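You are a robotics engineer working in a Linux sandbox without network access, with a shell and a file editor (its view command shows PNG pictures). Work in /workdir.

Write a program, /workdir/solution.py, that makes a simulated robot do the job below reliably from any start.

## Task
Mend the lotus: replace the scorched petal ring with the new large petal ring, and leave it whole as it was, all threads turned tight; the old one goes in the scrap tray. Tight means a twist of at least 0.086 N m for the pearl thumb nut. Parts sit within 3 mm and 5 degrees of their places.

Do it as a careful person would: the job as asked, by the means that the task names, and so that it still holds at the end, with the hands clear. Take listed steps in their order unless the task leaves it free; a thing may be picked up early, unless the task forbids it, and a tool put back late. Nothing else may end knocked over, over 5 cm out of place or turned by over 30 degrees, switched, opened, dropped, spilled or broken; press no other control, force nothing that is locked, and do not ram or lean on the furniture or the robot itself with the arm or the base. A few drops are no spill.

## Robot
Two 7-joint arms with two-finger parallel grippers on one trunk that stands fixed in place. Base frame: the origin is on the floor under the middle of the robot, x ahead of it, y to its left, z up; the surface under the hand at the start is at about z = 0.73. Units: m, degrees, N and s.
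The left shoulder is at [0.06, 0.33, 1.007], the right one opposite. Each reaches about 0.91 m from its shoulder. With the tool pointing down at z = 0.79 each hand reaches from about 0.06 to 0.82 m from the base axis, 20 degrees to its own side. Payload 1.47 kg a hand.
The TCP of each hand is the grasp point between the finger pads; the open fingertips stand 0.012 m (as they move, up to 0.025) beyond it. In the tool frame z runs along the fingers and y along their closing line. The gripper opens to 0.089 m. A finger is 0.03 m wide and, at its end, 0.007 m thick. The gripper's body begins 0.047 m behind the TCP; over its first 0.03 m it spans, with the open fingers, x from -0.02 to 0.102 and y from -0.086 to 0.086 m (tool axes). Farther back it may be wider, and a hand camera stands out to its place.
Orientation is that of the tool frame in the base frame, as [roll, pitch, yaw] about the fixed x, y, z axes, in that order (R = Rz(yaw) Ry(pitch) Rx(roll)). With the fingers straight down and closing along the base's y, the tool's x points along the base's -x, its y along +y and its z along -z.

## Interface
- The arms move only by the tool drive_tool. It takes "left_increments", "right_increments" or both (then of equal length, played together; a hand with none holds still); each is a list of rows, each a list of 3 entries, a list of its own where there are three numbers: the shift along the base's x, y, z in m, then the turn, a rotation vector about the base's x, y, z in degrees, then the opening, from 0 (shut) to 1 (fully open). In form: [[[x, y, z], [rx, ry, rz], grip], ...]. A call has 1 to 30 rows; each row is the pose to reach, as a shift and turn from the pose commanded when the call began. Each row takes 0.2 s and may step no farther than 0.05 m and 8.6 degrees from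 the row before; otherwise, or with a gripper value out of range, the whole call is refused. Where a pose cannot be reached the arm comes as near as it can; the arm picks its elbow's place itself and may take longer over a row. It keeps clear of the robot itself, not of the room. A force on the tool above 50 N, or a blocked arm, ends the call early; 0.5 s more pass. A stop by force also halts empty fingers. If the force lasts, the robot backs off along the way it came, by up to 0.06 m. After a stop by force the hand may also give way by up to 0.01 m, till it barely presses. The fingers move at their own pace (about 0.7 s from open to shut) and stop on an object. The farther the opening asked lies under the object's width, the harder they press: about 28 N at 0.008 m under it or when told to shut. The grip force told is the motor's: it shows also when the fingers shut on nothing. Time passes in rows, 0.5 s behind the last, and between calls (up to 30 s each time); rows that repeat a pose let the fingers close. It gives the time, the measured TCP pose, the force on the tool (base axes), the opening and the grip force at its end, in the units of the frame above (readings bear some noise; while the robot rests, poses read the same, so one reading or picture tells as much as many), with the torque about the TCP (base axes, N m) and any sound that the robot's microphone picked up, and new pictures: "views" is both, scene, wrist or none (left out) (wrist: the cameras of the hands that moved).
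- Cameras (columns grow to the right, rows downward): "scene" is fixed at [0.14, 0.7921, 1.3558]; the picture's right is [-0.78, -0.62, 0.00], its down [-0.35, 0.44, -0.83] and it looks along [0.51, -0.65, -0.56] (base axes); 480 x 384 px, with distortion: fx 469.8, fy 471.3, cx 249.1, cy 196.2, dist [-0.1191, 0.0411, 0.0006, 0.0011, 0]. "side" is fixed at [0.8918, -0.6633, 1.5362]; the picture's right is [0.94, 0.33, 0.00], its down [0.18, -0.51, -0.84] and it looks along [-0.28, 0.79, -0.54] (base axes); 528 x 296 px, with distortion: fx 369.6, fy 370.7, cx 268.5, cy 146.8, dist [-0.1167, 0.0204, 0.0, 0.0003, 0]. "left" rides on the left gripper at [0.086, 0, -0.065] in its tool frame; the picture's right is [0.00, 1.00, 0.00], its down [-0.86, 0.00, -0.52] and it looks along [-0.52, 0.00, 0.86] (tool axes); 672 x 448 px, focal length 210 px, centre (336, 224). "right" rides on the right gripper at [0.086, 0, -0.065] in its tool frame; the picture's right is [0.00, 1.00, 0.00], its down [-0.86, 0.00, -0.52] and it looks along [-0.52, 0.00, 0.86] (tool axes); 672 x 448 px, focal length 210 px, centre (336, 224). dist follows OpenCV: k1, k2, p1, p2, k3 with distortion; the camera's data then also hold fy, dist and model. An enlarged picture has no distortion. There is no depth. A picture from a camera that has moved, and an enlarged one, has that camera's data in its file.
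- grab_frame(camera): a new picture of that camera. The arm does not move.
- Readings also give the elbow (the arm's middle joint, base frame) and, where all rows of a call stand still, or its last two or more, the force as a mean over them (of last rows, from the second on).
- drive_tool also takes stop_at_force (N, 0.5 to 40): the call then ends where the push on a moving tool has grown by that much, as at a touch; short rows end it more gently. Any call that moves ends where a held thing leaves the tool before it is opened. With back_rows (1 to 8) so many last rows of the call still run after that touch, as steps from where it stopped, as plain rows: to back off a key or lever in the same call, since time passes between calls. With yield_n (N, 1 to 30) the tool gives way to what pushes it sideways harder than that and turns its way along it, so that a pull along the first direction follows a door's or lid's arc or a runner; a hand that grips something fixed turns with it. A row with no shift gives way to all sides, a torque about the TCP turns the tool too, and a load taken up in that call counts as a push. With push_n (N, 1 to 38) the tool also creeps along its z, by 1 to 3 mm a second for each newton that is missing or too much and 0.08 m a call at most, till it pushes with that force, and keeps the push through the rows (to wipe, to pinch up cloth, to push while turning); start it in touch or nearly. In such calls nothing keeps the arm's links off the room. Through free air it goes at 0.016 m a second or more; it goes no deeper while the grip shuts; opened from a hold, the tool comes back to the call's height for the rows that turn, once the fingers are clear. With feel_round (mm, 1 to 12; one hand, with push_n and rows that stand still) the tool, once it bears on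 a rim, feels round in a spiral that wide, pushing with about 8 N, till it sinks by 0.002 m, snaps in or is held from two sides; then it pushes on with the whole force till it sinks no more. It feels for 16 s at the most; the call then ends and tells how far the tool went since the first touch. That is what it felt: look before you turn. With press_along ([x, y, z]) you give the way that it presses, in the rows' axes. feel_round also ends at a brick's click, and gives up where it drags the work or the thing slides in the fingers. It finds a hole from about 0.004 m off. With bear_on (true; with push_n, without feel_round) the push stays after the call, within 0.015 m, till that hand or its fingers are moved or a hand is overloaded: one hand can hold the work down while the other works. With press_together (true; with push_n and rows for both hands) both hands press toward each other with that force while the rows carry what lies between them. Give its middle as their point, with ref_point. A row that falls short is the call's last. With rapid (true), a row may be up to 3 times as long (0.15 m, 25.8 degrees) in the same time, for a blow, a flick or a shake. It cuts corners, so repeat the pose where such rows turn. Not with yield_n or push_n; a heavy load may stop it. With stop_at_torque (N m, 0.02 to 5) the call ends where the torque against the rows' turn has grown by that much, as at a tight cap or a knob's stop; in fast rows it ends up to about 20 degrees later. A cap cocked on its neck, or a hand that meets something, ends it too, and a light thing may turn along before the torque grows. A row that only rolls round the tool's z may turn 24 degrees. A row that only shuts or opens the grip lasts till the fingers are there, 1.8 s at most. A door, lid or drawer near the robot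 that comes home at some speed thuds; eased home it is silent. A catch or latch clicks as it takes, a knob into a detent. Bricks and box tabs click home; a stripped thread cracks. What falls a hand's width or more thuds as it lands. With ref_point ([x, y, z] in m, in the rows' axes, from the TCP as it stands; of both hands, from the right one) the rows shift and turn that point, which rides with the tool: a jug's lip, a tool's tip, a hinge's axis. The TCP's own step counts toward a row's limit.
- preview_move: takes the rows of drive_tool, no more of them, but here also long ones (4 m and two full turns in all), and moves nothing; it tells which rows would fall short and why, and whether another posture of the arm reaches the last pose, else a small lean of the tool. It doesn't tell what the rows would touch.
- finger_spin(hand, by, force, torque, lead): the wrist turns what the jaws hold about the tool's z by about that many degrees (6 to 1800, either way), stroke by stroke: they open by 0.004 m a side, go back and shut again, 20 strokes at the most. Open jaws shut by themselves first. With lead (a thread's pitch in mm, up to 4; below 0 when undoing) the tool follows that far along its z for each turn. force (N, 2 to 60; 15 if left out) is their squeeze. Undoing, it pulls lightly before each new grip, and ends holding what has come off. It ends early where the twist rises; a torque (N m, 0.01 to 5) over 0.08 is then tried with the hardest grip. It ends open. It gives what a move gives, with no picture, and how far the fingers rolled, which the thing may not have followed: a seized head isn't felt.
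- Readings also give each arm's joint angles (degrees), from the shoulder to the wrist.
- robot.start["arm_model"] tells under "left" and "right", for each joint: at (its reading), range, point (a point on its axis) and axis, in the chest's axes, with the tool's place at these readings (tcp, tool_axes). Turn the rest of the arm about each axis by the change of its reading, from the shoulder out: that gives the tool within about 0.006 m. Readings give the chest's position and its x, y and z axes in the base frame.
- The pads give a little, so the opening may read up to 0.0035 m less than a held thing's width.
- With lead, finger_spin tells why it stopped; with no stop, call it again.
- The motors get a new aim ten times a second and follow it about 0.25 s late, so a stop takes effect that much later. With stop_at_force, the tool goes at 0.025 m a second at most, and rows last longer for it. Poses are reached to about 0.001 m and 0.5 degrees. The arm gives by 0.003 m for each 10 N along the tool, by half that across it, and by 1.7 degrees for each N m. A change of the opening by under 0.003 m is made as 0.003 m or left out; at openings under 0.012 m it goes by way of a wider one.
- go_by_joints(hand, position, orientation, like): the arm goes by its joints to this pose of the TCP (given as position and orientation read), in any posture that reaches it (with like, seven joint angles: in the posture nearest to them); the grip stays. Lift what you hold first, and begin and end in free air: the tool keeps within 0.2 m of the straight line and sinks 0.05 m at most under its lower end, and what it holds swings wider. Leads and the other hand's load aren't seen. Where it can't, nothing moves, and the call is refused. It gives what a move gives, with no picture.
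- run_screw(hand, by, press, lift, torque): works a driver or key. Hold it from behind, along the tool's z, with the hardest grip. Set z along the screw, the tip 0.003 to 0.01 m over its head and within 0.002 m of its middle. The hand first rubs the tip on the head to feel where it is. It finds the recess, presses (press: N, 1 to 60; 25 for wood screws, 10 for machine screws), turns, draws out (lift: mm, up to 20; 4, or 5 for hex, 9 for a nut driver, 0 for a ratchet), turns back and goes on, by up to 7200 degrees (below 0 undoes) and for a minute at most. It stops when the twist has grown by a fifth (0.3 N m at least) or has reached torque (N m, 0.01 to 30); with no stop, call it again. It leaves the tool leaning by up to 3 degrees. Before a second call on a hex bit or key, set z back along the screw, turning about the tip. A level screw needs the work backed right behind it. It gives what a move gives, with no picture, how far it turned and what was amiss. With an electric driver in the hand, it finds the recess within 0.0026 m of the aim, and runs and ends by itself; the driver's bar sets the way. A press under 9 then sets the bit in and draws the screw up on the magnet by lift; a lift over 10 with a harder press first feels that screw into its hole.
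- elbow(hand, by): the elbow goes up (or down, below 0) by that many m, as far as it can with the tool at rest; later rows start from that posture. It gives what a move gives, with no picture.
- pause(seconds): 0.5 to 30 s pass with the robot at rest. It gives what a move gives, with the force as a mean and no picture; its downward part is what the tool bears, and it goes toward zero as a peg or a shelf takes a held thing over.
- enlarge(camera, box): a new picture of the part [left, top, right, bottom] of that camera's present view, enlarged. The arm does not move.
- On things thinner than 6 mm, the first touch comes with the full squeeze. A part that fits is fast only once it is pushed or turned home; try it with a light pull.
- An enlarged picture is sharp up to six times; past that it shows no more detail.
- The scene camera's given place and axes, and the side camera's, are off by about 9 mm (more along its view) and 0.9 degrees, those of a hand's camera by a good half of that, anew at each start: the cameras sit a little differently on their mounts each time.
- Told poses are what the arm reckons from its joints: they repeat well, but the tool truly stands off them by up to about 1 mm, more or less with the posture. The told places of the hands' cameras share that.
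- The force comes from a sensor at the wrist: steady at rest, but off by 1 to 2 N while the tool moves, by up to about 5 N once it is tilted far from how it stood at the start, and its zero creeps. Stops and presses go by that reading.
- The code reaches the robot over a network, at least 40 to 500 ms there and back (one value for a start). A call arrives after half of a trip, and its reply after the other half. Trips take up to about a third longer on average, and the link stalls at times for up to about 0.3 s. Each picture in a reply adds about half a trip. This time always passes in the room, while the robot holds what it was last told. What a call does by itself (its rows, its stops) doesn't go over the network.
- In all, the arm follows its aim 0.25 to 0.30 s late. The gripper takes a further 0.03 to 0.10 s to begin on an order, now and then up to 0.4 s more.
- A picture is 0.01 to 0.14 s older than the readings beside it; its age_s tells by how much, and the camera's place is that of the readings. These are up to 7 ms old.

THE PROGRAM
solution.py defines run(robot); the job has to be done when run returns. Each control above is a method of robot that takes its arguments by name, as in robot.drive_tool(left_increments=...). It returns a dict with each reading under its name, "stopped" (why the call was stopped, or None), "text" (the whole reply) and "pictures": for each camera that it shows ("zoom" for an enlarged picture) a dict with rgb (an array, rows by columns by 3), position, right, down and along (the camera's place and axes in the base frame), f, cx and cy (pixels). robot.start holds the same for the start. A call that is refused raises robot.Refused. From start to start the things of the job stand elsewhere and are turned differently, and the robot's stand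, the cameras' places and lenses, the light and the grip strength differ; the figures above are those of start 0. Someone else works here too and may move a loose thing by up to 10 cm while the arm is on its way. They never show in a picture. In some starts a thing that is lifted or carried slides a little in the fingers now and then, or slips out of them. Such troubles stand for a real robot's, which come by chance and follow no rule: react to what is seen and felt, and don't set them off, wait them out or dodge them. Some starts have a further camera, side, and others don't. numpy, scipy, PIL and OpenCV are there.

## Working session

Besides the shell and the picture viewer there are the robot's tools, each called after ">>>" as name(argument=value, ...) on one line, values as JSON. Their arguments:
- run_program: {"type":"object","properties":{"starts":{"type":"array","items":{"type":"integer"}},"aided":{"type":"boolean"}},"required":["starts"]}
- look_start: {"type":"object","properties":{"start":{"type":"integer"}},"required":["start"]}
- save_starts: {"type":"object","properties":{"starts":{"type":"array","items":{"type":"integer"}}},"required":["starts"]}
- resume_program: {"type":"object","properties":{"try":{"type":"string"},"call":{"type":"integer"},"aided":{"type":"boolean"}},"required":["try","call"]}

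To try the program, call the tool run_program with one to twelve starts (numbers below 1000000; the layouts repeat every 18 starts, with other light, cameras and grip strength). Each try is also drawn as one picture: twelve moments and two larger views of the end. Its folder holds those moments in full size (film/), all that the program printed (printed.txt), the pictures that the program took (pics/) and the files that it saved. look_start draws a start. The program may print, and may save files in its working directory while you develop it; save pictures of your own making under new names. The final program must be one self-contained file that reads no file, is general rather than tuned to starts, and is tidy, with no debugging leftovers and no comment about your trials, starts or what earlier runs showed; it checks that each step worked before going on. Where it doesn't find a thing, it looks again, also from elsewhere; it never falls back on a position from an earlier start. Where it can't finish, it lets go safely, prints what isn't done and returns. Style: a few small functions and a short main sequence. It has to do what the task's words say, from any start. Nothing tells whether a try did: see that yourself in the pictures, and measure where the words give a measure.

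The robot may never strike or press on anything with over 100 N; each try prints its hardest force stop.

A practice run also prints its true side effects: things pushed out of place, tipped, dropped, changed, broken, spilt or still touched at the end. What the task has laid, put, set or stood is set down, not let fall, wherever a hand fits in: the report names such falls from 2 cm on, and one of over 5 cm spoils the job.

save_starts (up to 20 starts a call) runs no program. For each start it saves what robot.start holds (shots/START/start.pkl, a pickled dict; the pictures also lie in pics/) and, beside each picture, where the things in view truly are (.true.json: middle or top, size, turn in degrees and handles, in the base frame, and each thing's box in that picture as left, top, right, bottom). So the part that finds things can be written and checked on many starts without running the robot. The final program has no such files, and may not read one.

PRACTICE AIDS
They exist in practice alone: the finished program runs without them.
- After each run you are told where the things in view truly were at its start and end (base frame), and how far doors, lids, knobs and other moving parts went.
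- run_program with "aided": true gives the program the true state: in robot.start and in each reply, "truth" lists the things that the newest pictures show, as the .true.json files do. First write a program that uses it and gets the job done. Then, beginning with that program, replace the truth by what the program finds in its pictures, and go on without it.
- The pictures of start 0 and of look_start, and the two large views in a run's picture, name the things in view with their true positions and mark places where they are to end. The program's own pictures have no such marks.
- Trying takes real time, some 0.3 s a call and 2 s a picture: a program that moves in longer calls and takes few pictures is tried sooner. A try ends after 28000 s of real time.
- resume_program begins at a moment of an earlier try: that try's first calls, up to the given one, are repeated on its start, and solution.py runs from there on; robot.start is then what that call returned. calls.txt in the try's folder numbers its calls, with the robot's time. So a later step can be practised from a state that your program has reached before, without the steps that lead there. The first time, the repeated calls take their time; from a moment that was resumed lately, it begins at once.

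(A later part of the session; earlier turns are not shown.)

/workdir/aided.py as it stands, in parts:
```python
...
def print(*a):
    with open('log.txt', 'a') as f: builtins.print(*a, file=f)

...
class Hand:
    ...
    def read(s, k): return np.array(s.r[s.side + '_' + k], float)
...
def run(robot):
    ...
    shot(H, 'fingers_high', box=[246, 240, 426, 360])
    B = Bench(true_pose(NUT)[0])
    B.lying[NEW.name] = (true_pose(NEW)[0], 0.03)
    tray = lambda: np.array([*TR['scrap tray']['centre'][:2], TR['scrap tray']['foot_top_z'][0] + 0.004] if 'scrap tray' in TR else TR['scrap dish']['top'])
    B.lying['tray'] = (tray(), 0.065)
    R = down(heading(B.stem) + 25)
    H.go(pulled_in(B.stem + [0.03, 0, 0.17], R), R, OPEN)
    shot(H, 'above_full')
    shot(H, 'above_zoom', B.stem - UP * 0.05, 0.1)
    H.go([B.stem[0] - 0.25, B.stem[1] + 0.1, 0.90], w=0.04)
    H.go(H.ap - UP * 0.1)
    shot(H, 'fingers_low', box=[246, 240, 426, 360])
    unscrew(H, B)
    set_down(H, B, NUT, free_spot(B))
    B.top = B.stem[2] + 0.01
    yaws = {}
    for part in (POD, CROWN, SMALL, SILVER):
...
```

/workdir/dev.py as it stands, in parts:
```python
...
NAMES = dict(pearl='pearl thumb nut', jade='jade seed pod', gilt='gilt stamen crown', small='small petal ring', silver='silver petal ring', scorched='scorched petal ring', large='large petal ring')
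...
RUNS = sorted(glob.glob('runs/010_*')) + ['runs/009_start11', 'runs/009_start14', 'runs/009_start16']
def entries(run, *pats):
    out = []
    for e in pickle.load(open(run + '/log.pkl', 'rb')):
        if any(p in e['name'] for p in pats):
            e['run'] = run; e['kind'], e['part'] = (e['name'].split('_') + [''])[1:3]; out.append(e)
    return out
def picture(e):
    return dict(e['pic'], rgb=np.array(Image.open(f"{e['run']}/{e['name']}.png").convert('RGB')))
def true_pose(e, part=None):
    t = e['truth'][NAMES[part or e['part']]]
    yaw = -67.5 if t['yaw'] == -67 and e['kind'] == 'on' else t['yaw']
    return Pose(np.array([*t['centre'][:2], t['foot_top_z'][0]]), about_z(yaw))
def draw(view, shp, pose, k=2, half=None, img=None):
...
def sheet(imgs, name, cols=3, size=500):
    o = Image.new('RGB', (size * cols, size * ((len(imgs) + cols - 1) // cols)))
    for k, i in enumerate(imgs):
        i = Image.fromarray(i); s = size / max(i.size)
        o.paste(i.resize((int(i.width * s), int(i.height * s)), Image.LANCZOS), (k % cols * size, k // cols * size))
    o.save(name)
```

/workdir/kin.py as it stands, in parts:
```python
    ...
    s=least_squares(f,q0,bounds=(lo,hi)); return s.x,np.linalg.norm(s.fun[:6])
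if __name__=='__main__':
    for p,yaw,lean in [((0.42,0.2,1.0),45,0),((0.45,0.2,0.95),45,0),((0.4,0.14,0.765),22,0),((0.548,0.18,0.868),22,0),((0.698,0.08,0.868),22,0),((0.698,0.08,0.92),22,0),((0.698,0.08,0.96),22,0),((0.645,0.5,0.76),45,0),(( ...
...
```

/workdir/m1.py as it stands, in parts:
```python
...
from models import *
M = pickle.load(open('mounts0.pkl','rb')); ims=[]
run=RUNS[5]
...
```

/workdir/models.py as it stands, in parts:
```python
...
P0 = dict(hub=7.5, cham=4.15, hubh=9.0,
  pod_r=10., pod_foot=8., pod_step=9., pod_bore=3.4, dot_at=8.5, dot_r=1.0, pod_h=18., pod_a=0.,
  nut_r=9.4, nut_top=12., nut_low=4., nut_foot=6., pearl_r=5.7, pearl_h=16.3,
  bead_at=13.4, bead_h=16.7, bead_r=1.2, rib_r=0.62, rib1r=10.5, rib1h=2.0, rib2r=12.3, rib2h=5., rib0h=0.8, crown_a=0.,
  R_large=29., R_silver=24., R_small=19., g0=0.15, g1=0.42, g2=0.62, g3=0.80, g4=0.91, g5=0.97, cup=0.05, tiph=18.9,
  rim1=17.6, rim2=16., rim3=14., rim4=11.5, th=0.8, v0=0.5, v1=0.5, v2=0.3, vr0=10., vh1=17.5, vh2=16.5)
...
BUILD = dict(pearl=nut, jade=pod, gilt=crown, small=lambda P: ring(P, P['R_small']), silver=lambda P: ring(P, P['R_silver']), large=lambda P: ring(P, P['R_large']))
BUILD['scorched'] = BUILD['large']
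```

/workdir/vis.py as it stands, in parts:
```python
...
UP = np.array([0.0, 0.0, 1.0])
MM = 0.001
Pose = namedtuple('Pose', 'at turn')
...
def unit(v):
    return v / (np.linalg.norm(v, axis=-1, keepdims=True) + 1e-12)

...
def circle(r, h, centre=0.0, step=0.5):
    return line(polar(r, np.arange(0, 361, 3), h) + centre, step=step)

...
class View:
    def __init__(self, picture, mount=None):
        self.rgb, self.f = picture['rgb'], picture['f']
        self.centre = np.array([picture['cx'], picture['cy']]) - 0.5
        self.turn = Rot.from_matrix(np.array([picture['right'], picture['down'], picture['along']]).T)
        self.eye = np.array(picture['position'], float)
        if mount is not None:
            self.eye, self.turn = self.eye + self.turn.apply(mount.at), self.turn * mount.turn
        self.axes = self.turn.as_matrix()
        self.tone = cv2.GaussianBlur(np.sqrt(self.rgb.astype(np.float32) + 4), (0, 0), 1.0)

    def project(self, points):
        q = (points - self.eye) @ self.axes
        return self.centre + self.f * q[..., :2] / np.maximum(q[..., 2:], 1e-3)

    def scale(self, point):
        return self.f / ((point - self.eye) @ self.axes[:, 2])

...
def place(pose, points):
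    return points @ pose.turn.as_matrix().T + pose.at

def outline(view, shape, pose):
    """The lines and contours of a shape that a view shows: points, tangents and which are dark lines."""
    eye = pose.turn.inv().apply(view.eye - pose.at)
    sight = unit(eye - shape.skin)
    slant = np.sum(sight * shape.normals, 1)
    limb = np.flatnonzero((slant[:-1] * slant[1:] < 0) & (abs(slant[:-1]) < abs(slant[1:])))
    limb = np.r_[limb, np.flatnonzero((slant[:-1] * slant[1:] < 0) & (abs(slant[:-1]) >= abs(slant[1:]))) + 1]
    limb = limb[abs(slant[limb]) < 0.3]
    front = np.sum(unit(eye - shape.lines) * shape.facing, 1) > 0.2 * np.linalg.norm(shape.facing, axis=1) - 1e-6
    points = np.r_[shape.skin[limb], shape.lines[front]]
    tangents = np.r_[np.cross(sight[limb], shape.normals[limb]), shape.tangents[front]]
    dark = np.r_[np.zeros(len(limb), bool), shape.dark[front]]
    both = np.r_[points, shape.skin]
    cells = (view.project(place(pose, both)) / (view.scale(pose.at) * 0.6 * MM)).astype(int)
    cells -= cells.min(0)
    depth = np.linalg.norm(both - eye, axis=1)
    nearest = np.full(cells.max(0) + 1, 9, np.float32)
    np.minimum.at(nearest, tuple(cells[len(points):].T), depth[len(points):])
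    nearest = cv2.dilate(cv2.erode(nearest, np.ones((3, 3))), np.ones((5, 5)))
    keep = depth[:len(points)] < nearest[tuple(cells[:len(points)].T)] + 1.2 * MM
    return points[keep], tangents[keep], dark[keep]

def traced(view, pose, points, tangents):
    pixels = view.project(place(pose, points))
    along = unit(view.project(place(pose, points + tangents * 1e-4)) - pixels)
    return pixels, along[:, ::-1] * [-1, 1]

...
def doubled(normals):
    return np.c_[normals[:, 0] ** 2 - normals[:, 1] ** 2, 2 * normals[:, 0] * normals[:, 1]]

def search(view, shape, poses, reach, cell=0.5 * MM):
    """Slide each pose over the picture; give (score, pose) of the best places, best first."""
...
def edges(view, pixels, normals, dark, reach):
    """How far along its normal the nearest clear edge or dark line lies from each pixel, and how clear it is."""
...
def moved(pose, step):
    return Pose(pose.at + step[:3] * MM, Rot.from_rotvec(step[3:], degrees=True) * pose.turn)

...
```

View /workdir/v/a.png

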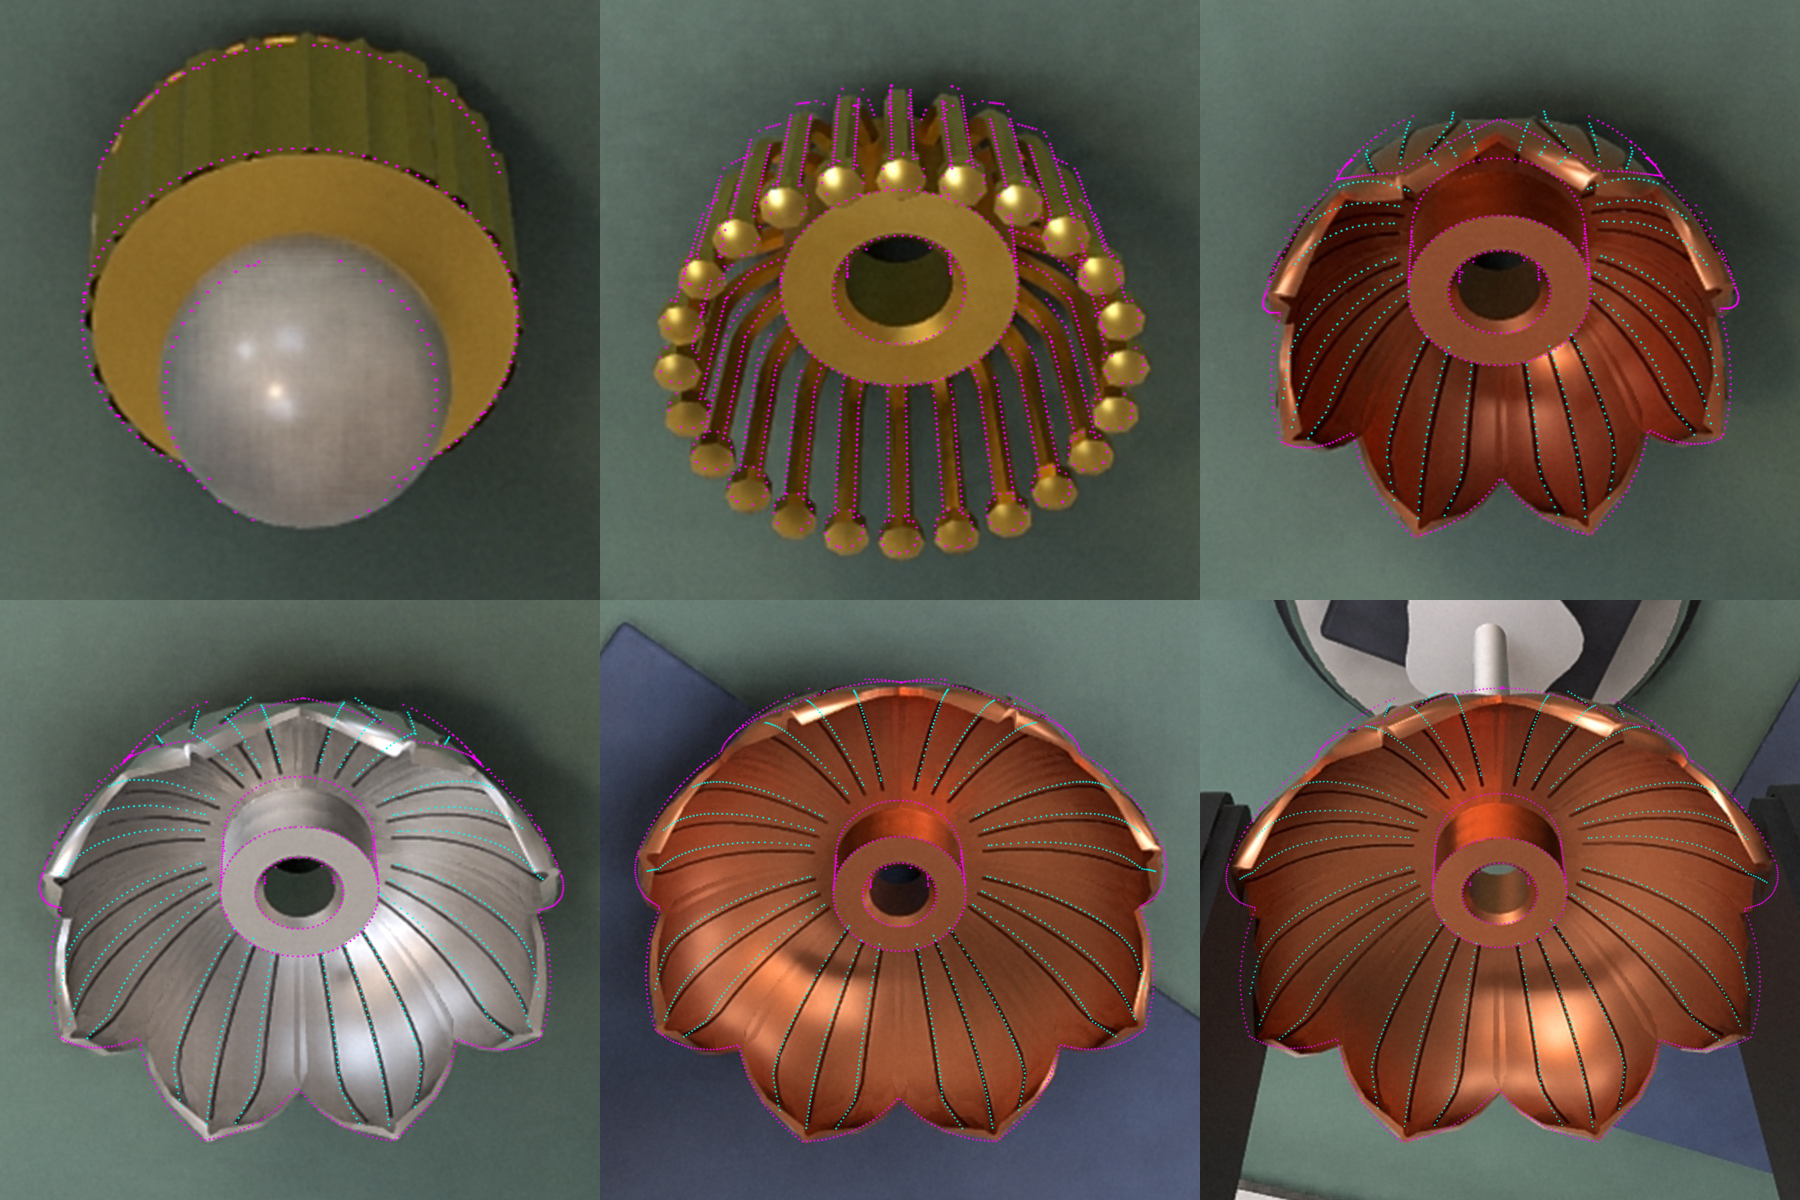

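```bash
cd /workdir && cat > bundle.py <<'E'
from dev import *
import models, sys, os, time
from models import *
from scipy.spatial import cKDTree
from multiprocessing import Pool
cv2.setNumThreads(1)
KEYS = dict(pearl=[k for k in P0 if k.startswith(('nut_','pearl_'))], jade=[k for k in P0 if k.startswith(('pod_','dot_')) and k!='pod_h'],
  gilt=['hub','cham']+[k for k in P0 if k.startswith(('bead','rib','crown'))])
for n in ('small','silver','large'): KEYS[n] = ['hub','cham','R_'+n]+[k for k in P0 if k[0] in 'gv' and k!='vr0' or k.startswith(('cup','tiph','rim','th'))]
KEYS['scorched']=KEYS['large']
STEP = lambda k: 0.01 if k[0]=='g' or k in('cup','v0','v1','v2') else 0.5 if k.endswith('_a') else 0.15
def load():
    E=[]
    for run in RUNS:
        for e in entries(run,'put_','on_','near_','hover_','view_','seat_','above_zoom'):
            if e['kind']=='above': e['part']='pearl'
            if e['part'] not in NAMES or e['part']=='scorched' and e['kind']!='on': continue
            t=e['truth'][NAMES[e['part']]]
            if t['tilt']>4 or NAMES[e['part']] not in e['seen']: continue
            e['p0']=true_pose(e); e['picd']=picture(e)
            px=View(e['picd']).project(e['p0'].at)
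            if not (40<px[0]<630 and 40<px[1]<410): continue
            tl = 2 if e['kind']=='hover' else 0.5 if e['kind'] in('on','seat','above') else 0.3
            e['sig']=np.array([.5,.5,.5,tl,tl,.6]); e['step']=np.zeros(6); E.append(e)
    return E
def mount_of(m): return Pose(m[:3]*MM, Rot.from_rotvec(m[3:],degrees=True))
def lin(i):
    e=E[i]; m=M[e['run']]; v=View(e['picd'],mount_of(m)); pose=moved(e['p0'],e['step']); S=SH[e['part']]
    pts,tan,dark=outline(v,S[None],pose); px,nr=traced(v,pose,pts,tan); size=v.scale(pose.at)*MM
    gap,clear=edges(v,px,nr,dark,max(2,round(REACH*size)))
    Jp=np.array([np.sum((v.project(place(moved(e['p0'],e['step']+.1*d),pts))-px)*nr,1)*10 for d in np.eye(6)]).T
    W=place(pose,pts); Jm=[]
    for d in np.eye(6):
        mm=mount_of(m+.1*d); T=Rot.from_matrix(np.array([e['picd'][k] for k in('right','down','along')]).T)
        q=(W-np.array(e['picd']['position'])-T.apply(mm.at))@(T*mm.turn).as_matrix()
        Jm.append(np.sum((v.centre+v.f*q[:,:2]/q[:,2:]-px)*nr,1)*10)
    Js=[]
    for k in KEYS[e['part']]:
        if k not in S or size<4: Js.append(0*gap); continue
        p2,t2,d2=outline(v,S[k],pose); x2,n2=traced(v,pose,p2,t2)
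        dist,j=cKDTree(np.c_[p2/MM,d2*5,doubled(n2)*.5]).query(np.c_[pts/MM,dark*5,doubled(nr)*.5])
        nn=unit(nr+n2[j]*np.sign(np.sum(n2[j]*nr,1))[:,None])
        dd=np.sum((x2[j]-px)*nn,1); Js.append(np.where((dist<.7)&(abs(dd)<.4*size),dd,0)/STEP(k))
    J=np.c_[Jp,np.array(Jm).T,np.array(Js).T]/size; gap=gap/size
    w=clear*((px>2)&(px<[668,444])).all(1)/(1+(gap/(REACH/2.5))**2)**2*10*min(1,size/6)**2
    return J.T*w@J, J.T*w@gap, float(np.mean(clear*np.exp(-(gap/max(.15,.6/size))**2)))
def init(i):
    e=E[i]; v=View(e['picd'],mount_of(M[e['run']])); s=SH[e['part']][None]
    f=search(v,s,[Pose(e['p0'].at+UP*dz*MM,e['p0'].turn) for dz in(-2,0,2)],0.003 if v.scale(e['p0'].at)>4000 else 0.006)[0]
    return np.r_[(f[1].at-e['p0'].at)/MM,0,0,0]
if __name__=='__main__':
    E=load(); print(len(E))
    if os.path.exists('bundle.pkl'):
        P,M,st=pickle.load(open('bundle.pkl','rb')); P={**P0,**P}
        for e in E: e['step']=st.get((e['run'],e['name']),e['step'])
    else:
        P=dict(P0,pod_r=10.4,dot_at=8.85,pod_bore=3.55,pearl_r=6,pearl_h=16); M={r:np.r_[m.at/MM-[0,0,3.2],0,0,0] for r,m in pickle.load(open('mounts0.pkl','rb')).items()}
    keys=sorted({k for v in KEYS.values() for k in v})
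    for it,spec in enumerate(sys.argv[1:]):
        t=time.time(); free='s' in spec
        SH={n:{None:b(P),**({k:b({**P,k:P[k]+STEP(k)}) for k in KEYS[n]} if free else {})} for n,b in BUILD.items()}
        if spec=='i':
            with Pool(2) as pl: 
                for e,s in zip(E,pl.map(init,range(len(E)))): e['step']=s
            continue
        REACH=float(spec.strip('s'))
        with Pool(2) as pl: L=pl.map(lin,range(len(E)))
        n0=len(keys); n1=n0+6*len(RUNS); N=n1+6*len(E); A=np.zeros((N,N)); b=np.zeros(N)
        for i,(e,(a,g,sc)) in enumerate(zip(E,L)):
            r=RUNS.index(e['run']); ix=np.r_[n1+6*i+np.arange(6),n0+6*r+np.arange(6),[keys.index(k) for k in KEYS[e['part']]]].astype(int)
            A[np.ix_(ix,ix)]+=a; b[ix]+=g; pr=1/e['sig']**2/(1+(e['step']/e['sig']/3)**2)
            A[ix[:6],ix[:6]]+=pr; b[ix[:6]]-=pr*e['step']; e['sc']=sc
        for r,run in enumerate(RUNS):
            ix=n0+6*r+np.arange(6); pr=1/np.array([5,5,7,.6,.6,.6])**2; A[ix,ix]+=pr; b[ix]-=pr*M[run]
        for j,k in enumerate(keys): A[j,j]+=1/(3*STEP(k))**2*3
        x=np.linalg.solve(A,b)
        for j,k in enumerate(keys): P[k]+=x[j]
        for r,run in enumerate(RUNS): M[run]=M[run]+x[n0+6*r:n0+6*r+6]
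        for i,e in enumerate(E): e['step']=e['step']+x[n1+6*i:n1+6*i+6]
        print(spec,round(time.time()-t),{n:round(np.mean([e['sc'] for e in E if e['part']==n]),2) for n in BUILD},'step',np.round(np.std([e['step'] for e in E],0),2),flush=True)
        pickle.dump((P,M,{(e['run'],e['name']):e['step'] for e in E}),open('bundle.pkl','wb'))
    print({k:round(float(v),3 if STEP(k)<.1 else 2) for k,v in P.items()})
    for r in RUNS: print(r,np.round(M[r],2))
    print('mean',np.round(np.mean([M[r] for r in RUNS],0),2))
    for kind in ('put','on','near','hover','view','seat','above'): print(kind,np.round(np.mean([e['step'] for e in E if e['kind']==kind],0),2),np.round(np.std([e['step'] for e in E if e['kind']==kind],0),2))
E
export OMP_NUM_THREADS=1 OPENBLAS_NUM_THREADS=1; rm -f bundle.pkl; time python bundle.py i 1.0 1.0 1.0s 1.0s 2>&1 | sed 's/np.float64//g'
```

```text
513
1.0 11 {'pearl': (0.31), 'jade': (0.31), 'gilt': (0.29), 'small': (0.26), 'silver': (0.27), 'large': (0.26), 'scorched': (0.18)} step [1.28 0.57 1.04 0.19 0.34 0.14]
1.0 11 {'pearl': (0.39), 'jade': (0.44), 'gilt': (0.32), 'small': (0.29), 'silver': (0.32), 'large': (0.29), 'scorched': (0.2)} step [1.19 0.51 0.91 0.26 0.5  0.18]
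1.0s 84 {'pearl': (0.41), 'jade': (0.51), 'gilt': (0.34), 'small': (0.31), 'silver': (0.34), 'large': (0.31), 'scorched': (0.21)} step [0.89 0.43 0.6  0.24 0.41 0.21]
1.0s 80 {'pearl': (0.62), 'jade': (0.62), 'gilt': (0.41), 'small': (0.4), 'silver': (0.47), 'large': (0.41), 'scorched': (0.29)} step [0.78 0.41 0.47 0.23 0.38 0.22]
{'hub': 7.55, 'cham': 4.28, 'hubh': 9.0, 'pod_r': 10.41, 'pod_foot': 8.32, 'pod_step': 7.76, 'pod_bore': 3.44, 'dot_at': 9.01, 'dot_r': 1.05, 'pod_h': 18.0, 'pod_a': 0.05, 'nut_r': 9.4, 'nut_top': 12.48, 'nut_low': 3.04, 'nut_foot': 6.7, 'pearl_r': 6.3, 'pearl_h': 16.05, 'bead_at': 13.62, 'bead_h': 17.12, 'bead_r': 1.32, 'rib_r': 0.72, 'rib1r': 10.02, 'rib1h': 2.19, 'rib2r': 12.29, 'rib2h': 5.44, 'rib0h': 1.16, 'crown_a': -0.01, 'R_large': 28.97, 'R_silver': 24.06, 'R_small': 18.89, 'g0': -0.02, 'g1': 0.28, 'g2': 0.53, 'g3': 0.745, 'g4': 0.901, 'g5': 0.971, 'cup': 0.053, 'tiph': 19.34, 'rim1': 17.63, 'rim2': 16.32, 'rim3': 14.7, 'rim4': 12.16, 'th': 0.73, 'v0': 0.547, 'v1': 0.52, 'v2': 0.267, 'vr0': 10.0, 'vh1': 17.6, 'vh2': 16.42}
runs/010_start0 [ 5.06  1.27  9.42 -0.45 -0.15 -0.47]
runs/010_start1 [ 2.7  -1.02  0.35 -0.18  0.32 -0.7 ]
runs/010_start10 [  0.98  -1.92 -13.27  -0.37   0.09  -0.23]
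runs/010_start13 [ 2.91 -2.94 -7.08 -0.7  -0.15  0.03]
runs/010_start15 [-3.43  3.1  -1.65 -0.06  0.12  0.04]
runs/010_start2 [-1.55  1.03  4.3  -0.15 -0.18  0.57]
runs/010_start3 [-0.84  1.29  3.57 -0.07 -0.37 -0.45]
runs/010_start4 [ 8.66 -2.31 -0.68  0.04 -0.21  0.27]
runs/010_start5 [ 1.87  3.75  3.92 -0.28  0.22 -0.1 ]
runs/010_start6 [-4.8  -3.78 -4.9  -0.33  0.18  0.25]
runs/010_start8 [-1.31  3.22 -4.24  0.   -0.39  0.03]
runs/010_start9 [-3.86  2.19  4.25 -0.7  -0.1   0.12]
runs/009_start11 [-2.88  4.36  2.76  0.11 -0.14  0.75]
runs/009_start14 [-0.15 -3.42 -2.76 -0.3  -0.52 -0.38]
runs/009_start16 [-0.72 -3.09  1.39 -0.69 -0.18 -0.11]
mean [ 0.18  0.11 -0.31 -0.28 -0.1  -0.03]
put [-0.01 -0.02  0.07  0.02 -0.01 -0.  ] [0.53 0.35 0.43 0.1  0.24 0.22]
on [-0.07  0.   -0.08  0.02 -0.21  0.  ] [0.52 0.26 0.67 0.23 0.46 0.14]
near [ 0.01  0.08  0.07  0.01 -0.05 -0.  ] [0.52 0.4  0.43 0.17 0.3  0.22]
hover [ 0.33  0.14  0.25  0.01 -0.01 -0.02] [0.59 0.32 0.43 0.41 0.53 0.24]
view [-0.36  0.09 -0.09 -0.01 -0.05  0.02] [1.12 0.61 0.15 0.05 0.08 0.22]
seat [ 0.14 -0.13  0.1   0.05 -0.22 -0.01] [0.5  0.35 0.51 0.24 0.43 0.26]
above [-1.45 -0.16 -0.16  0.02 -0.09 -0.  ] [1.4  0.34 0.09 0.07 0.12 0.  ]
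real	3m50.758s
user	6m40.747s
sys	0m12.587s
```

```bash
cd /workdir && export OMP_NUM_THREADS=1 OPENBLAS_NUM_THREADS=1; time python bundle.py i 1.0 1.0 0.8s 0.8 0.6s 0.6 0.5s 0.4s 0.4 2>&1 | sed 's/np.float64//g'
```

```text
513
1.0 11 {'pearl': (0.37), 'jade': (0.38), 'gilt': (0.35), 'small': (0.25), 'silver': (0.28), 'large': (0.26), 'scorched': (0.17)} step [0.95 0.44 0.94 0.21 0.31 0.15]
1.0 11 {'pearl': (0.65), 'jade': (0.6), 'gilt': (0.42), 'small': (0.33), 'silver': (0.41), 'large': (0.35), 'scorched': (0.22)} step [0.81 0.39 0.78 0.27 0.43 0.2 ]
0.8s 76 {'pearl': (0.7), 'jade': (0.67), 'gilt': (0.48), 'small': (0.4), 'silver': (0.49), 'large': (0.42), 'scorched': (0.27)} step [0.64 0.36 0.55 0.27 0.43 0.21]
0.8 10 {'pearl': (0.71), 'jade': (0.68), 'gilt': (0.51), 'small': (0.46), 'silver': (0.55), 'large': (0.47), 'scorched': (0.32)} step [0.59 0.35 0.49 0.25 0.4  0.22]
0.6s 72 {'pearl': (0.71), 'jade': (0.7), 'gilt': (0.53), 'small': (0.49), 'silver': (0.57), 'large': (0.49), 'scorched': (0.33)} step [0.52 0.35 0.4  0.23 0.36 0.21]
0.6 10 {'pearl': (0.72), 'jade': (0.7), 'gilt': (0.55), 'small': (0.51), 'silver': (0.59), 'large': (0.51), 'scorched': (0.35)} step [0.51 0.34 0.38 0.22 0.33 0.21]
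0.5s 73 {'pearl': (0.72), 'jade': (0.71), 'gilt': (0.56), 'small': (0.52), 'silver': (0.59), 'large': (0.53), 'scorched': (0.36)} step [0.49 0.34 0.36 0.21 0.31 0.21]
0.4s 66 {'pearl': (0.72), 'jade': (0.72), 'gilt': (0.57), 'small': (0.54), 'silver': (0.6), 'large': (0.54), 'scorched': (0.36)} step [0.47 0.34 0.34 0.2  0.29 0.2 ]
0.4 8 {'pearl': (0.72), 'jade': (0.72), 'gilt': (0.57), 'small': (0.54), 'silver': (0.61), 'large': (0.54), 'scorched': (0.36)} step [0.46 0.33 0.33 0.19 0.27 0.2 ]
{'hub': 7.6, 'cham': 4.3, 'hubh': 9.0, 'pod_r': 10.35, 'pod_foot': 8.24, 'pod_step': 7.78, 'pod_bore': 3.45, 'dot_at': 8.95, 'dot_r': 1.04, 'pod_h': 18.0, 'pod_a': 0.05, 'nut_r': 9.31, 'nut_top': 12.65, 'nut_low': 3.18, 'nut_foot': 6.95, 'pearl_r': 6.26, 'pearl_h': 16.18, 'bead_at': 13.65, 'bead_h': 17.29, 'bead_r': 1.36, 'rib_r': 0.76, 'rib1r': 9.53, 'rib1h': 2.25, 'rib2r': 12.25, 'rib2h': 5.78, 'rib0h': 1.19, 'crown_a': 0.01, 'R_large': 28.69, 'R_silver': 23.83, 'R_small': 18.73, 'g0': -0.222, 'g1': 0.177, 'g2': 0.482, 'g3': 0.714, 'g4': 0.883, 'g5': 0.973, 'cup': 0.055, 'tiph': 19.54, 'rim1': 17.75, 'rim2': 16.54, 'rim3': 14.96, 'rim4': 12.54, 'th': 0.69, 'v0': 0.544, 'v1': 0.53, 'v2': 0.272, 'vr0': 10.0, 'vh1': 17.36, 'vh2': 16.64}
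runs/010_start0 [ 5.15  1.44 10.4  -0.44 -0.2  -0.5 ]
runs/010_start1 [ 2.63 -0.46  1.53 -0.07  0.33 -0.82]
runs/010_start10 [  0.99  -1.76 -12.21  -0.38   0.08  -0.26]
runs/010_start13 [ 2.86 -2.89 -6.03 -0.75 -0.14  0.02]
runs/010_start15 [-3.67  3.32 -0.68 -0.03  0.22  0.07]
runs/010_start2 [-1.31  1.29  5.12 -0.11 -0.27  0.64]
runs/010_start3 [-0.9   1.62  4.59 -0.02 -0.35 -0.46]
runs/010_start4 [ 8.5  -1.81  0.4   0.13 -0.18  0.34]
runs/010_start5 [ 1.8   3.6   4.66 -0.36  0.25 -0.14]
runs/010_start6 [-4.91 -3.12 -3.85 -0.16  0.23  0.25]
runs/010_start8 [-1.34  3.33 -3.33 -0.02 -0.37  0.03]
runs/010_start9 [-3.76  2.17  5.1  -0.76 -0.13  0.11]
runs/009_start11 [-2.73  4.57  3.64  0.14 -0.18  0.8 ]
runs/009_start14 [-0.15 -3.21 -1.77 -0.27 -0.52 -0.41]
runs/009_start16 [-0.73 -2.95  2.45 -0.7  -0.18 -0.13]
mean [ 0.16  0.34  0.67 -0.25 -0.09 -0.03]
put [ 0.   -0.01  0.01  0.01 -0.01 -0.02] [0.39 0.33 0.25 0.04 0.09 0.22]
on [-0.03  0.01 -0.17  0.02 -0.05  0.02] [0.26 0.22 0.35 0.1  0.19 0.08]
near [-0.02  0.04  0.05  0.02 -0.03 -0.02] [0.49 0.4  0.37 0.06 0.11 0.23]
hover [ 0.19  0.1   0.06 -0.04  0.12 -0.03] [0.4  0.34 0.41 0.44 0.59 0.24]
view [-0.08  0.02 -0.02  0.   -0.01  0.05] [0.32 0.34 0.11 0.02 0.02 0.16]
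seat [ 0.11 -0.12  0.09  0.04 -0.04 -0.01] [0.42 0.33 0.32 0.11 0.2  0.23]
above [-0.91 -0.04 -0.12  0.01 -0.11 -0.  ] [1.05 0.15 0.05 0.04 0.03 0.  ]
real	6m16.373s
user	11m8.648s
sys	0m19.779s
```

```bash
cd /workdir && cat > m2.py <<'E'
from dev import *
from models import *
from bundle import mount_of
P,M,st=pickle.load(open('bundle.pkl','rb')); ims=[]
run=RUNS[6]
for pat,half in [('put_pearl',.014),('put_gilt',.02),('put_small',.026),('put_silver',.03),('on_scorched',.036),('hover_large',.036)]:
    e = entries(run,pat)[0]; v=View(picture(e), mount_of(M[run])); p=moved(true_pose(e),st[run,e['name']])
    ims.append(draw(v,BUILD[e['part']](P),p,3,half))
sheet(ims,'v/a.png',3,600)
E
python m2.py
```

```text
(no output)
```

View /workdir/v/a.png

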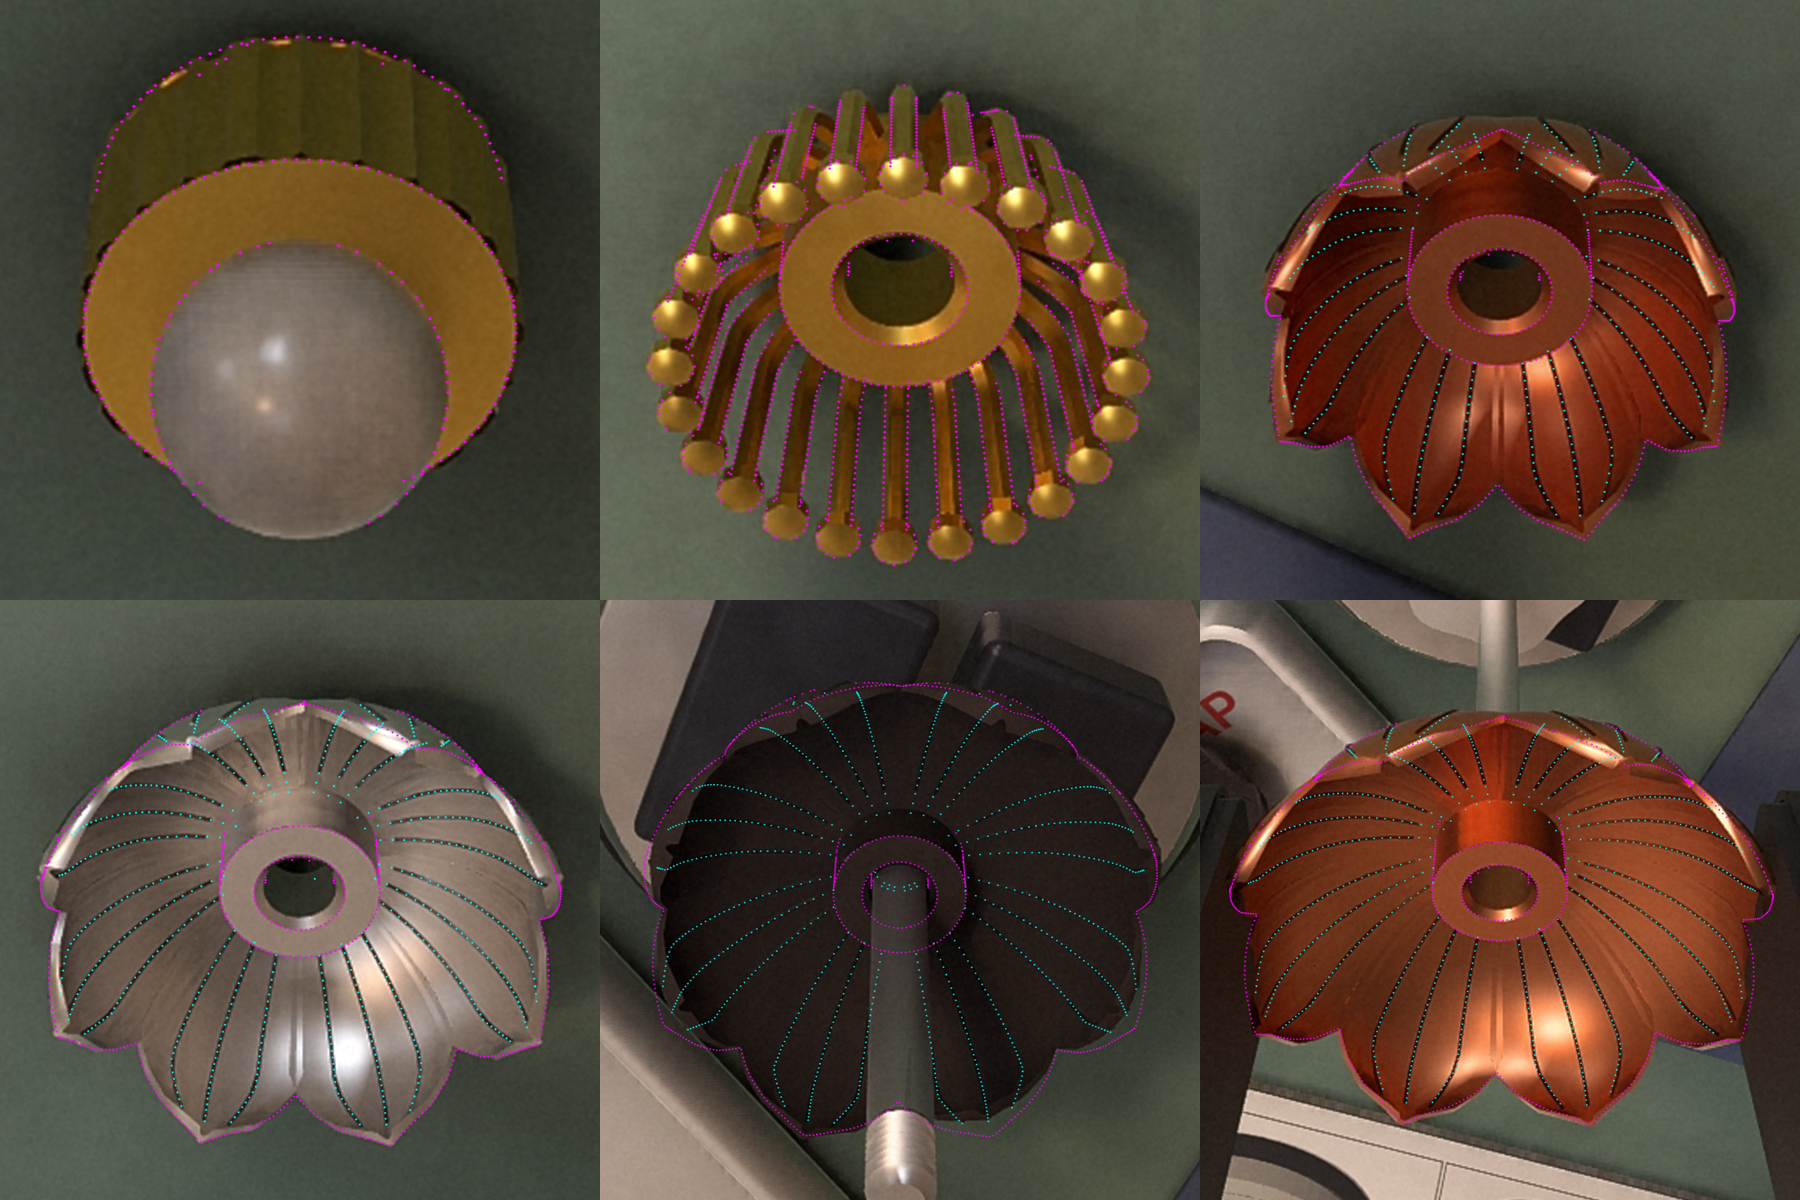

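```bash
cd /workdir && python - <<'E'
s=open('vis.py').read()
s=s.replace("cells -= cells.min(0)\n","cells -= cells.min(0) - 3\n").replace("np.full(cells.max(0) + 1, 9","np.full(cells.max(0) + 4, 9")
open('vis.py','w').write(s)
E
cat > f0.py <<'E'
from dev import *
from bundle import mount_of
P,M,st=pickle.load(open('bundle.pkl','rb')); ims=[]
for run in (RUNS[5],RUNS[7]):
    e=entries(run,'fingers_low')[0]; v=View(picture(e),mount_of(M[run])); print(e['w'], v.f, v.centre)
    k=2; img=cv2.resize((255*(v.rgb/255.)**.55).astype(np.uint8),None,fx=k,fy=k,interpolation=cv2.INTER_CUBIC)
    T=Pose(e['p'],Rot.from_matrix(e['R']))
    for s in(-1,1):
        for z in (24,20,10,0,-10,-20,-30):
            for x,y in ((15,0),(-15,0),(15,7),(15,15)):
                u=(v.project(place(T,np.array([x,s*(y+e['w']*500),z])*MM))+.5)*k
                cv2.circle(img,tuple(np.round(u).astype(int)),3,(255,0,255) if z else (0,255,255),-1)
    ims.append(img)
Image.fromarray(np.vstack(ims)).save('v/a.png')
print([entries(r,'fingers_low')[0]['w'] for r in RUNS],[entries(r,'fingers_high')[0]['w'] for r in RUNS])
E
python f0.py
```

```text
0.0403 783.7 [335.5 -60.2]
0.0396 783.7 [335.5 -60.2]
[0.04, 0.0403, 0.0403, 0.0403, 0.0403, 0.0403, 0.0396, 0.0396, 0.0403, 0.0401, 0.0404, 0.04, 0.0404, 0.04, 0.0405] [0.0403, 0.0403, 0.0403, 0.0403, 0.04, 0.04, 0.04, 0.0404, 0.0395, 0.0401, 0.0404, 0.04, 0.0404, 0.04, 0.04]
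```

View /workdir/v/a.png

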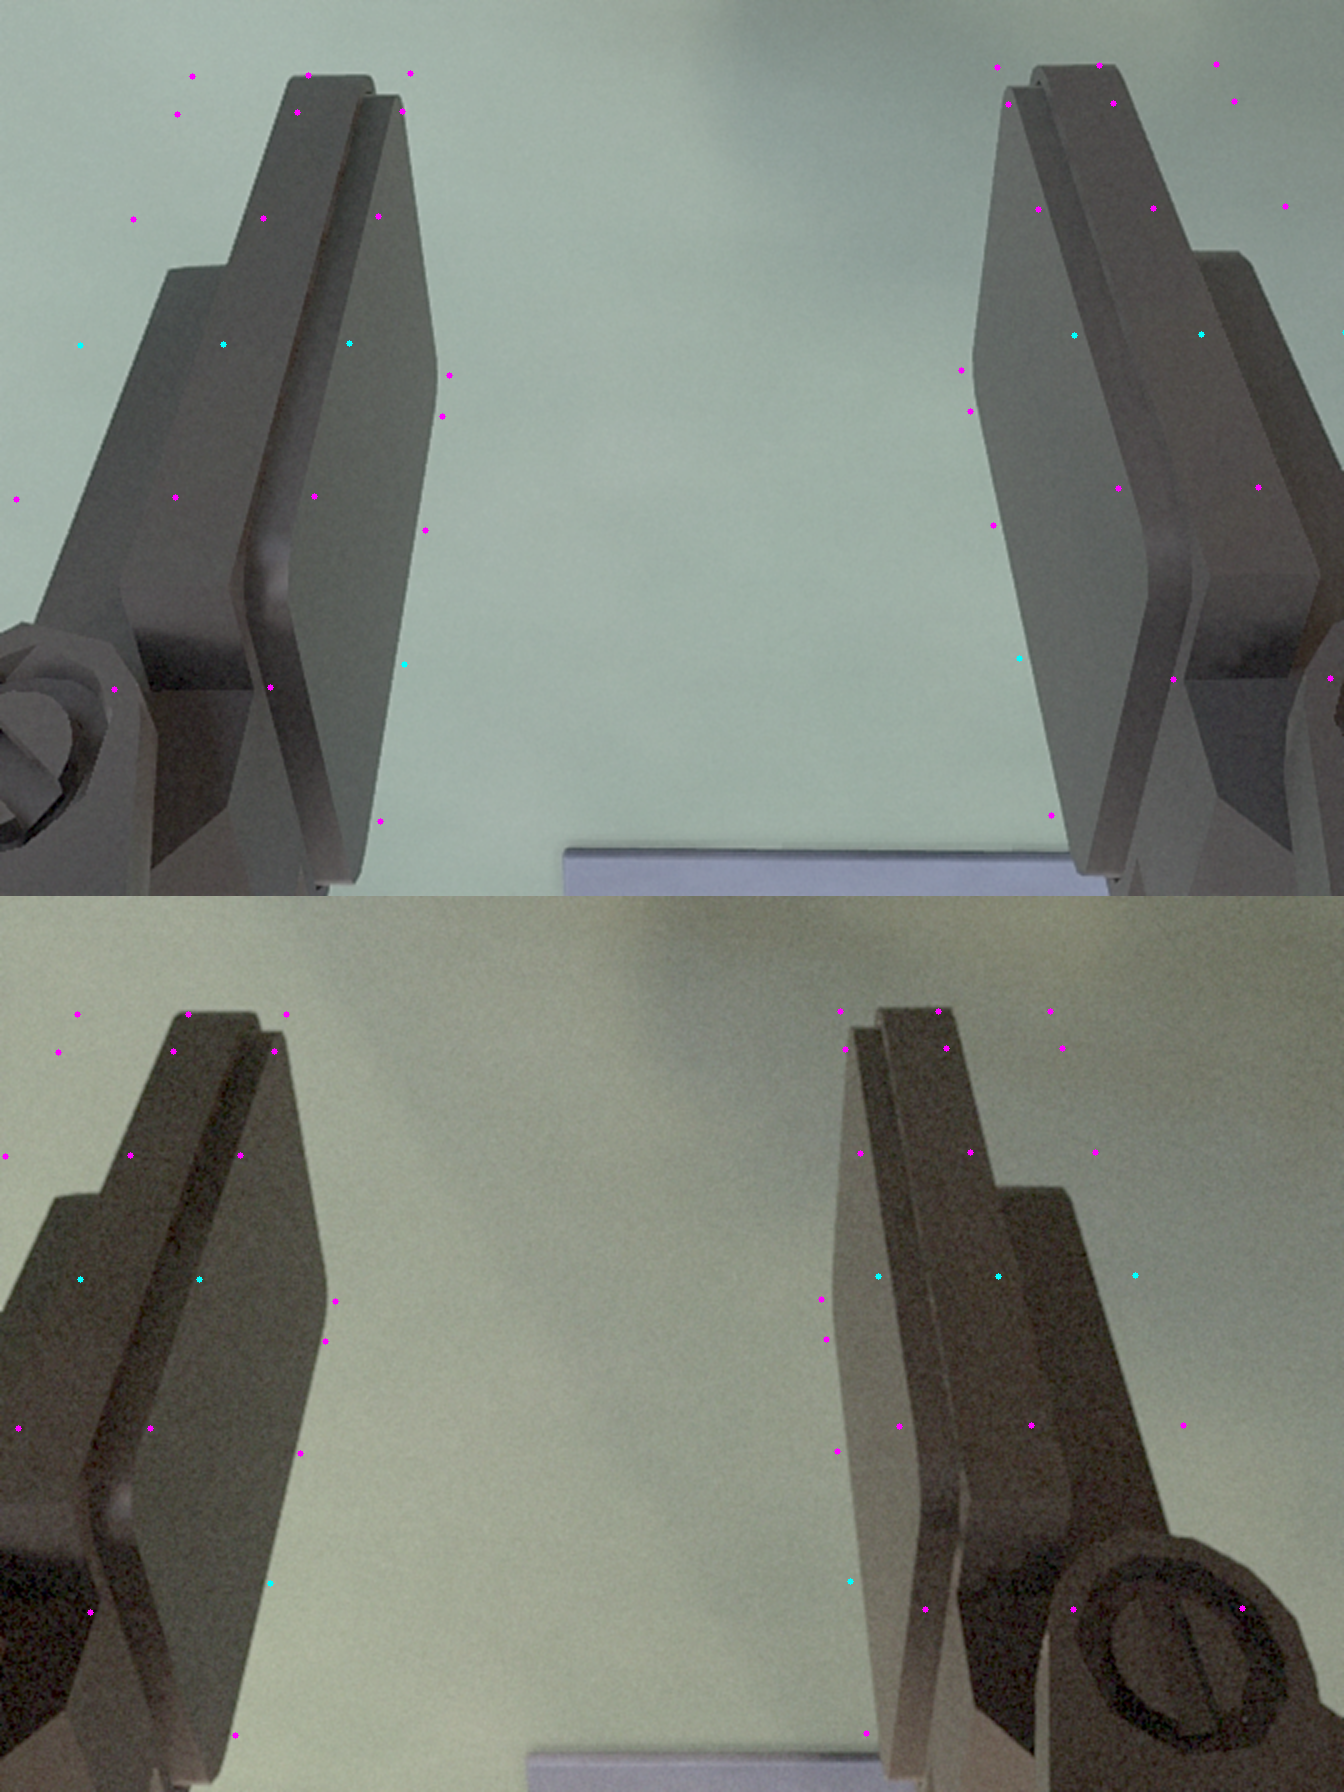

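```bash
cd /workdir && cat > f1.py <<'E'
from dev import *
from bundle import mount_of
from scipy.optimize import least_squares
P,M,st=pickle.load(open('bundle.pkl','rb')); ims=[]
F=dict(y0=.45,yt=.45,zt=22.8,xp=14,zb=-14,y1=8.2,y1b=8.2,ztip=24,xtip=14.7,xf=15,y2=15.5,y2b=15.5,zr=10.5,xr=7)
def segs(F):
    return [((11.5,F['yt'],F['zt']),(-11.5,F['yt'],F['zt'])), ((-F['xp'],F['yt'],20),(-F['xp'],F['y0'],-11)), ((F['xp'],F['yt'],20),(F['xp'],F['y0'],-11)),
      ((11,F['y0'],F['zb']),(-11,F['y0'],F['zb'])), ((F['xf'],F['y1'],21),(F['xf'],F['y1b'],7)), ((F['xtip'],3.3,F['ztip']),(F['xtip'],7.3,F['ztip'])),
      ((F['xr'],F['y2'],8),(F['xr'],F['y2b'],-8)), ((F['xr'],12.5,F['zr']),(F['xr'],14.5,F['zr']))]
NS=[40,50,50,40,30,16,30,6]
def pts(F,w):
    p=[];t=[]
    for s in(-1,1):
        for (a,b),n in zip(segs(F),NS):
            q=(np.linspace(a,b,n)+[0,w*500,0])*[1,s,1]*MM; p.append(q); t.append(unit(np.gradient(q,axis=0)))
    return np.concatenate(p),np.concatenate(t)
E=[e for r in RUNS for e in entries(r,'fingers_low')]
for e in E: e['v']=View(picture(e),mount_of(M[e['run']])); e['T']=Pose(e['p'],Rot.from_matrix(e['R']))
keys=[k for k in F if k not in('xf','xtip')]; S=np.zeros((len(E),7))
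for reach in (10,8,6,4,3,2,2,2):
    N=len(keys)+7*len(E); A=np.eye(N)*0.; b=np.zeros(N)
    for i,e in enumerate(E):
        f=lambda F,s:(e['v'].project(place(moved(e['T'],s[:6]),pts(F,e['w']+s[6]*MM)[0])))
        px,nr=traced(e['v'],moved(e['T'],S[i,:6]),*pts(F,e['w']+S[i,6]*MM)); gap,cl=edges(e['v'],px,nr,np.zeros(len(px),bool),reach)
        J=np.array([np.sum((f({**F,k:F[k]+.05},S[i])-px)*nr,1)*20 for k in keys]+[np.sum((f(F,S[i]+.05*d)-px)*nr,1)*20 for d in np.eye(7)]).T
        w=cl*((px>2)&(px<[668,444])).all(1)/(1+(gap/(reach/3))**2)**2
        ix=np.r_[np.arange(len(keys)),len(keys)+7*i+np.arange(7)]; A[np.ix_(ix,ix)]+=J.T*w@J; b[ix]+=J.T*w@gap
        pr=1/np.array([.2,.2,.3,.08,.08,.08,.2])**2; A[ix[-7:],ix[-7:]]+=pr; b[ix[-7:]]-=pr*S[i]; e['res']=(gap,w)
    A[np.arange(len(keys)),np.arange(len(keys))]+=.3
    x=np.linalg.solve(A,b); S+=x[len(keys):].reshape(-1,7)
    for k,d in zip(keys,x): F[k]+=d
print({k:round(float(v),2) for k,v in F.items()}); print(np.round(S,2)); print(np.round([e['w']*1000 for e in E],1))
ed=np.r_[0,np.cumsum(NS+NS)]
G=np.array([e['res'][0] for e in E]);W=np.array([e['res'][1] for e in E])
print([(round(float(np.sqrt(np.average(G[:,a:b]**2,weights=W[:,a:b]+1e-9))),2),round(float(W[:,a:b].mean()),2)) for a,b in zip(ed,ed[1:])])
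for i in (5,7):
    e=E[i]; v=e['v']; img=cv2.resize((255*(v.rgb/255.)**.55).astype(np.uint8),None,fx=2,fy=2,interpolation=cv2.INTER_CUBIC)
    for u in (v.project(place(moved(e['T'],S[i,:6]),pts(F,e['w']+S[i,6]*MM)[0]))+.5)*2: cv2.circle(img,tuple(np.round(u).astype(int)),1,(255,0,255),-1)
    ims.append(img)
Image.fromarray(np.vstack(ims)).resize((1008,1344),Image.LANCZOS).save('v/a.png')
E
python f1.py
```

```text
{'y0': 0.4, 'yt': 0.38, 'zt': 22.78, 'xp': 14.89, 'zb': -15.06, 'y1': 7.87, 'y1b': 7.9, 'ztip': 23.34, 'xtip': 14.7, 'xf': 15.0, 'y2': 14.49, 'y2b': 14.56, 'zr': 9.45, 'xr': 8.0}
[[ 0.3   0.3   0.19  0.01 -0.05 -0.09  0.01]
 [ 0.45  0.62  0.53 -0.06 -0.04  0.07 -0.12]
 [ 0.61 -0.37  0.77 -0.07 -0.03 -0.06  0.22]
 [ 0.22  0.09  0.51 -0.11 -0.04  0.1  -0.05]
 [-0.6   0.12 -0.47 -0.07  0.02  0.05  0.3 ]
 [-0.69 -0.03 -0.12 -0.08  0.03  0.08  0.15]
 [-0.21  0.3   0.35  0.03 -0.04 -0.01 -0.05]
 [-0.31  0.25 -0.96 -0.09  0.01  0.01  0.16]
 [ 0.15  0.09  0.48 -0.01 -0.01  0.04  0.  ]
 [ 0.06  0.17  0.36 -0.06 -0.03  0.01 -0.08]
 [ 0.82 -0.67  0.87 -0.14 -0.03  0.02  0.01]
 [-0.78 -0.12 -0.91 -0.03 -0.02 -0.02 -0.01]
 [-0.05  0.4  -1.02  0.05  0.02 -0.13 -0.14]
 [-0.32  0.12 -0.53  0.03 -0.04 -0.05 -0.17]
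 [-0.2  -0.06 -0.07 -0.04 -0.03  0.06 -0.23]]
[40.  40.3 40.3 40.3 40.3 40.3 39.6 39.6 40.3 40.1 40.4 40.  40.4 40.
 40.5]
[(0.16, 0.89), (0.13, 0.93), (0.19, 0.7), (0.21, 0.71), (0.28, 0.68), (0.13, 0.92), (0.22, 0.7), (0.49, 0.08), (0.18, 0.85), (0.14, 0.91), (0.16, 0.83), (0.19, 0.81), (0.31, 0.61), (0.14, 0.91), (0.21, 0.77), (0.43, 0.13)]
```

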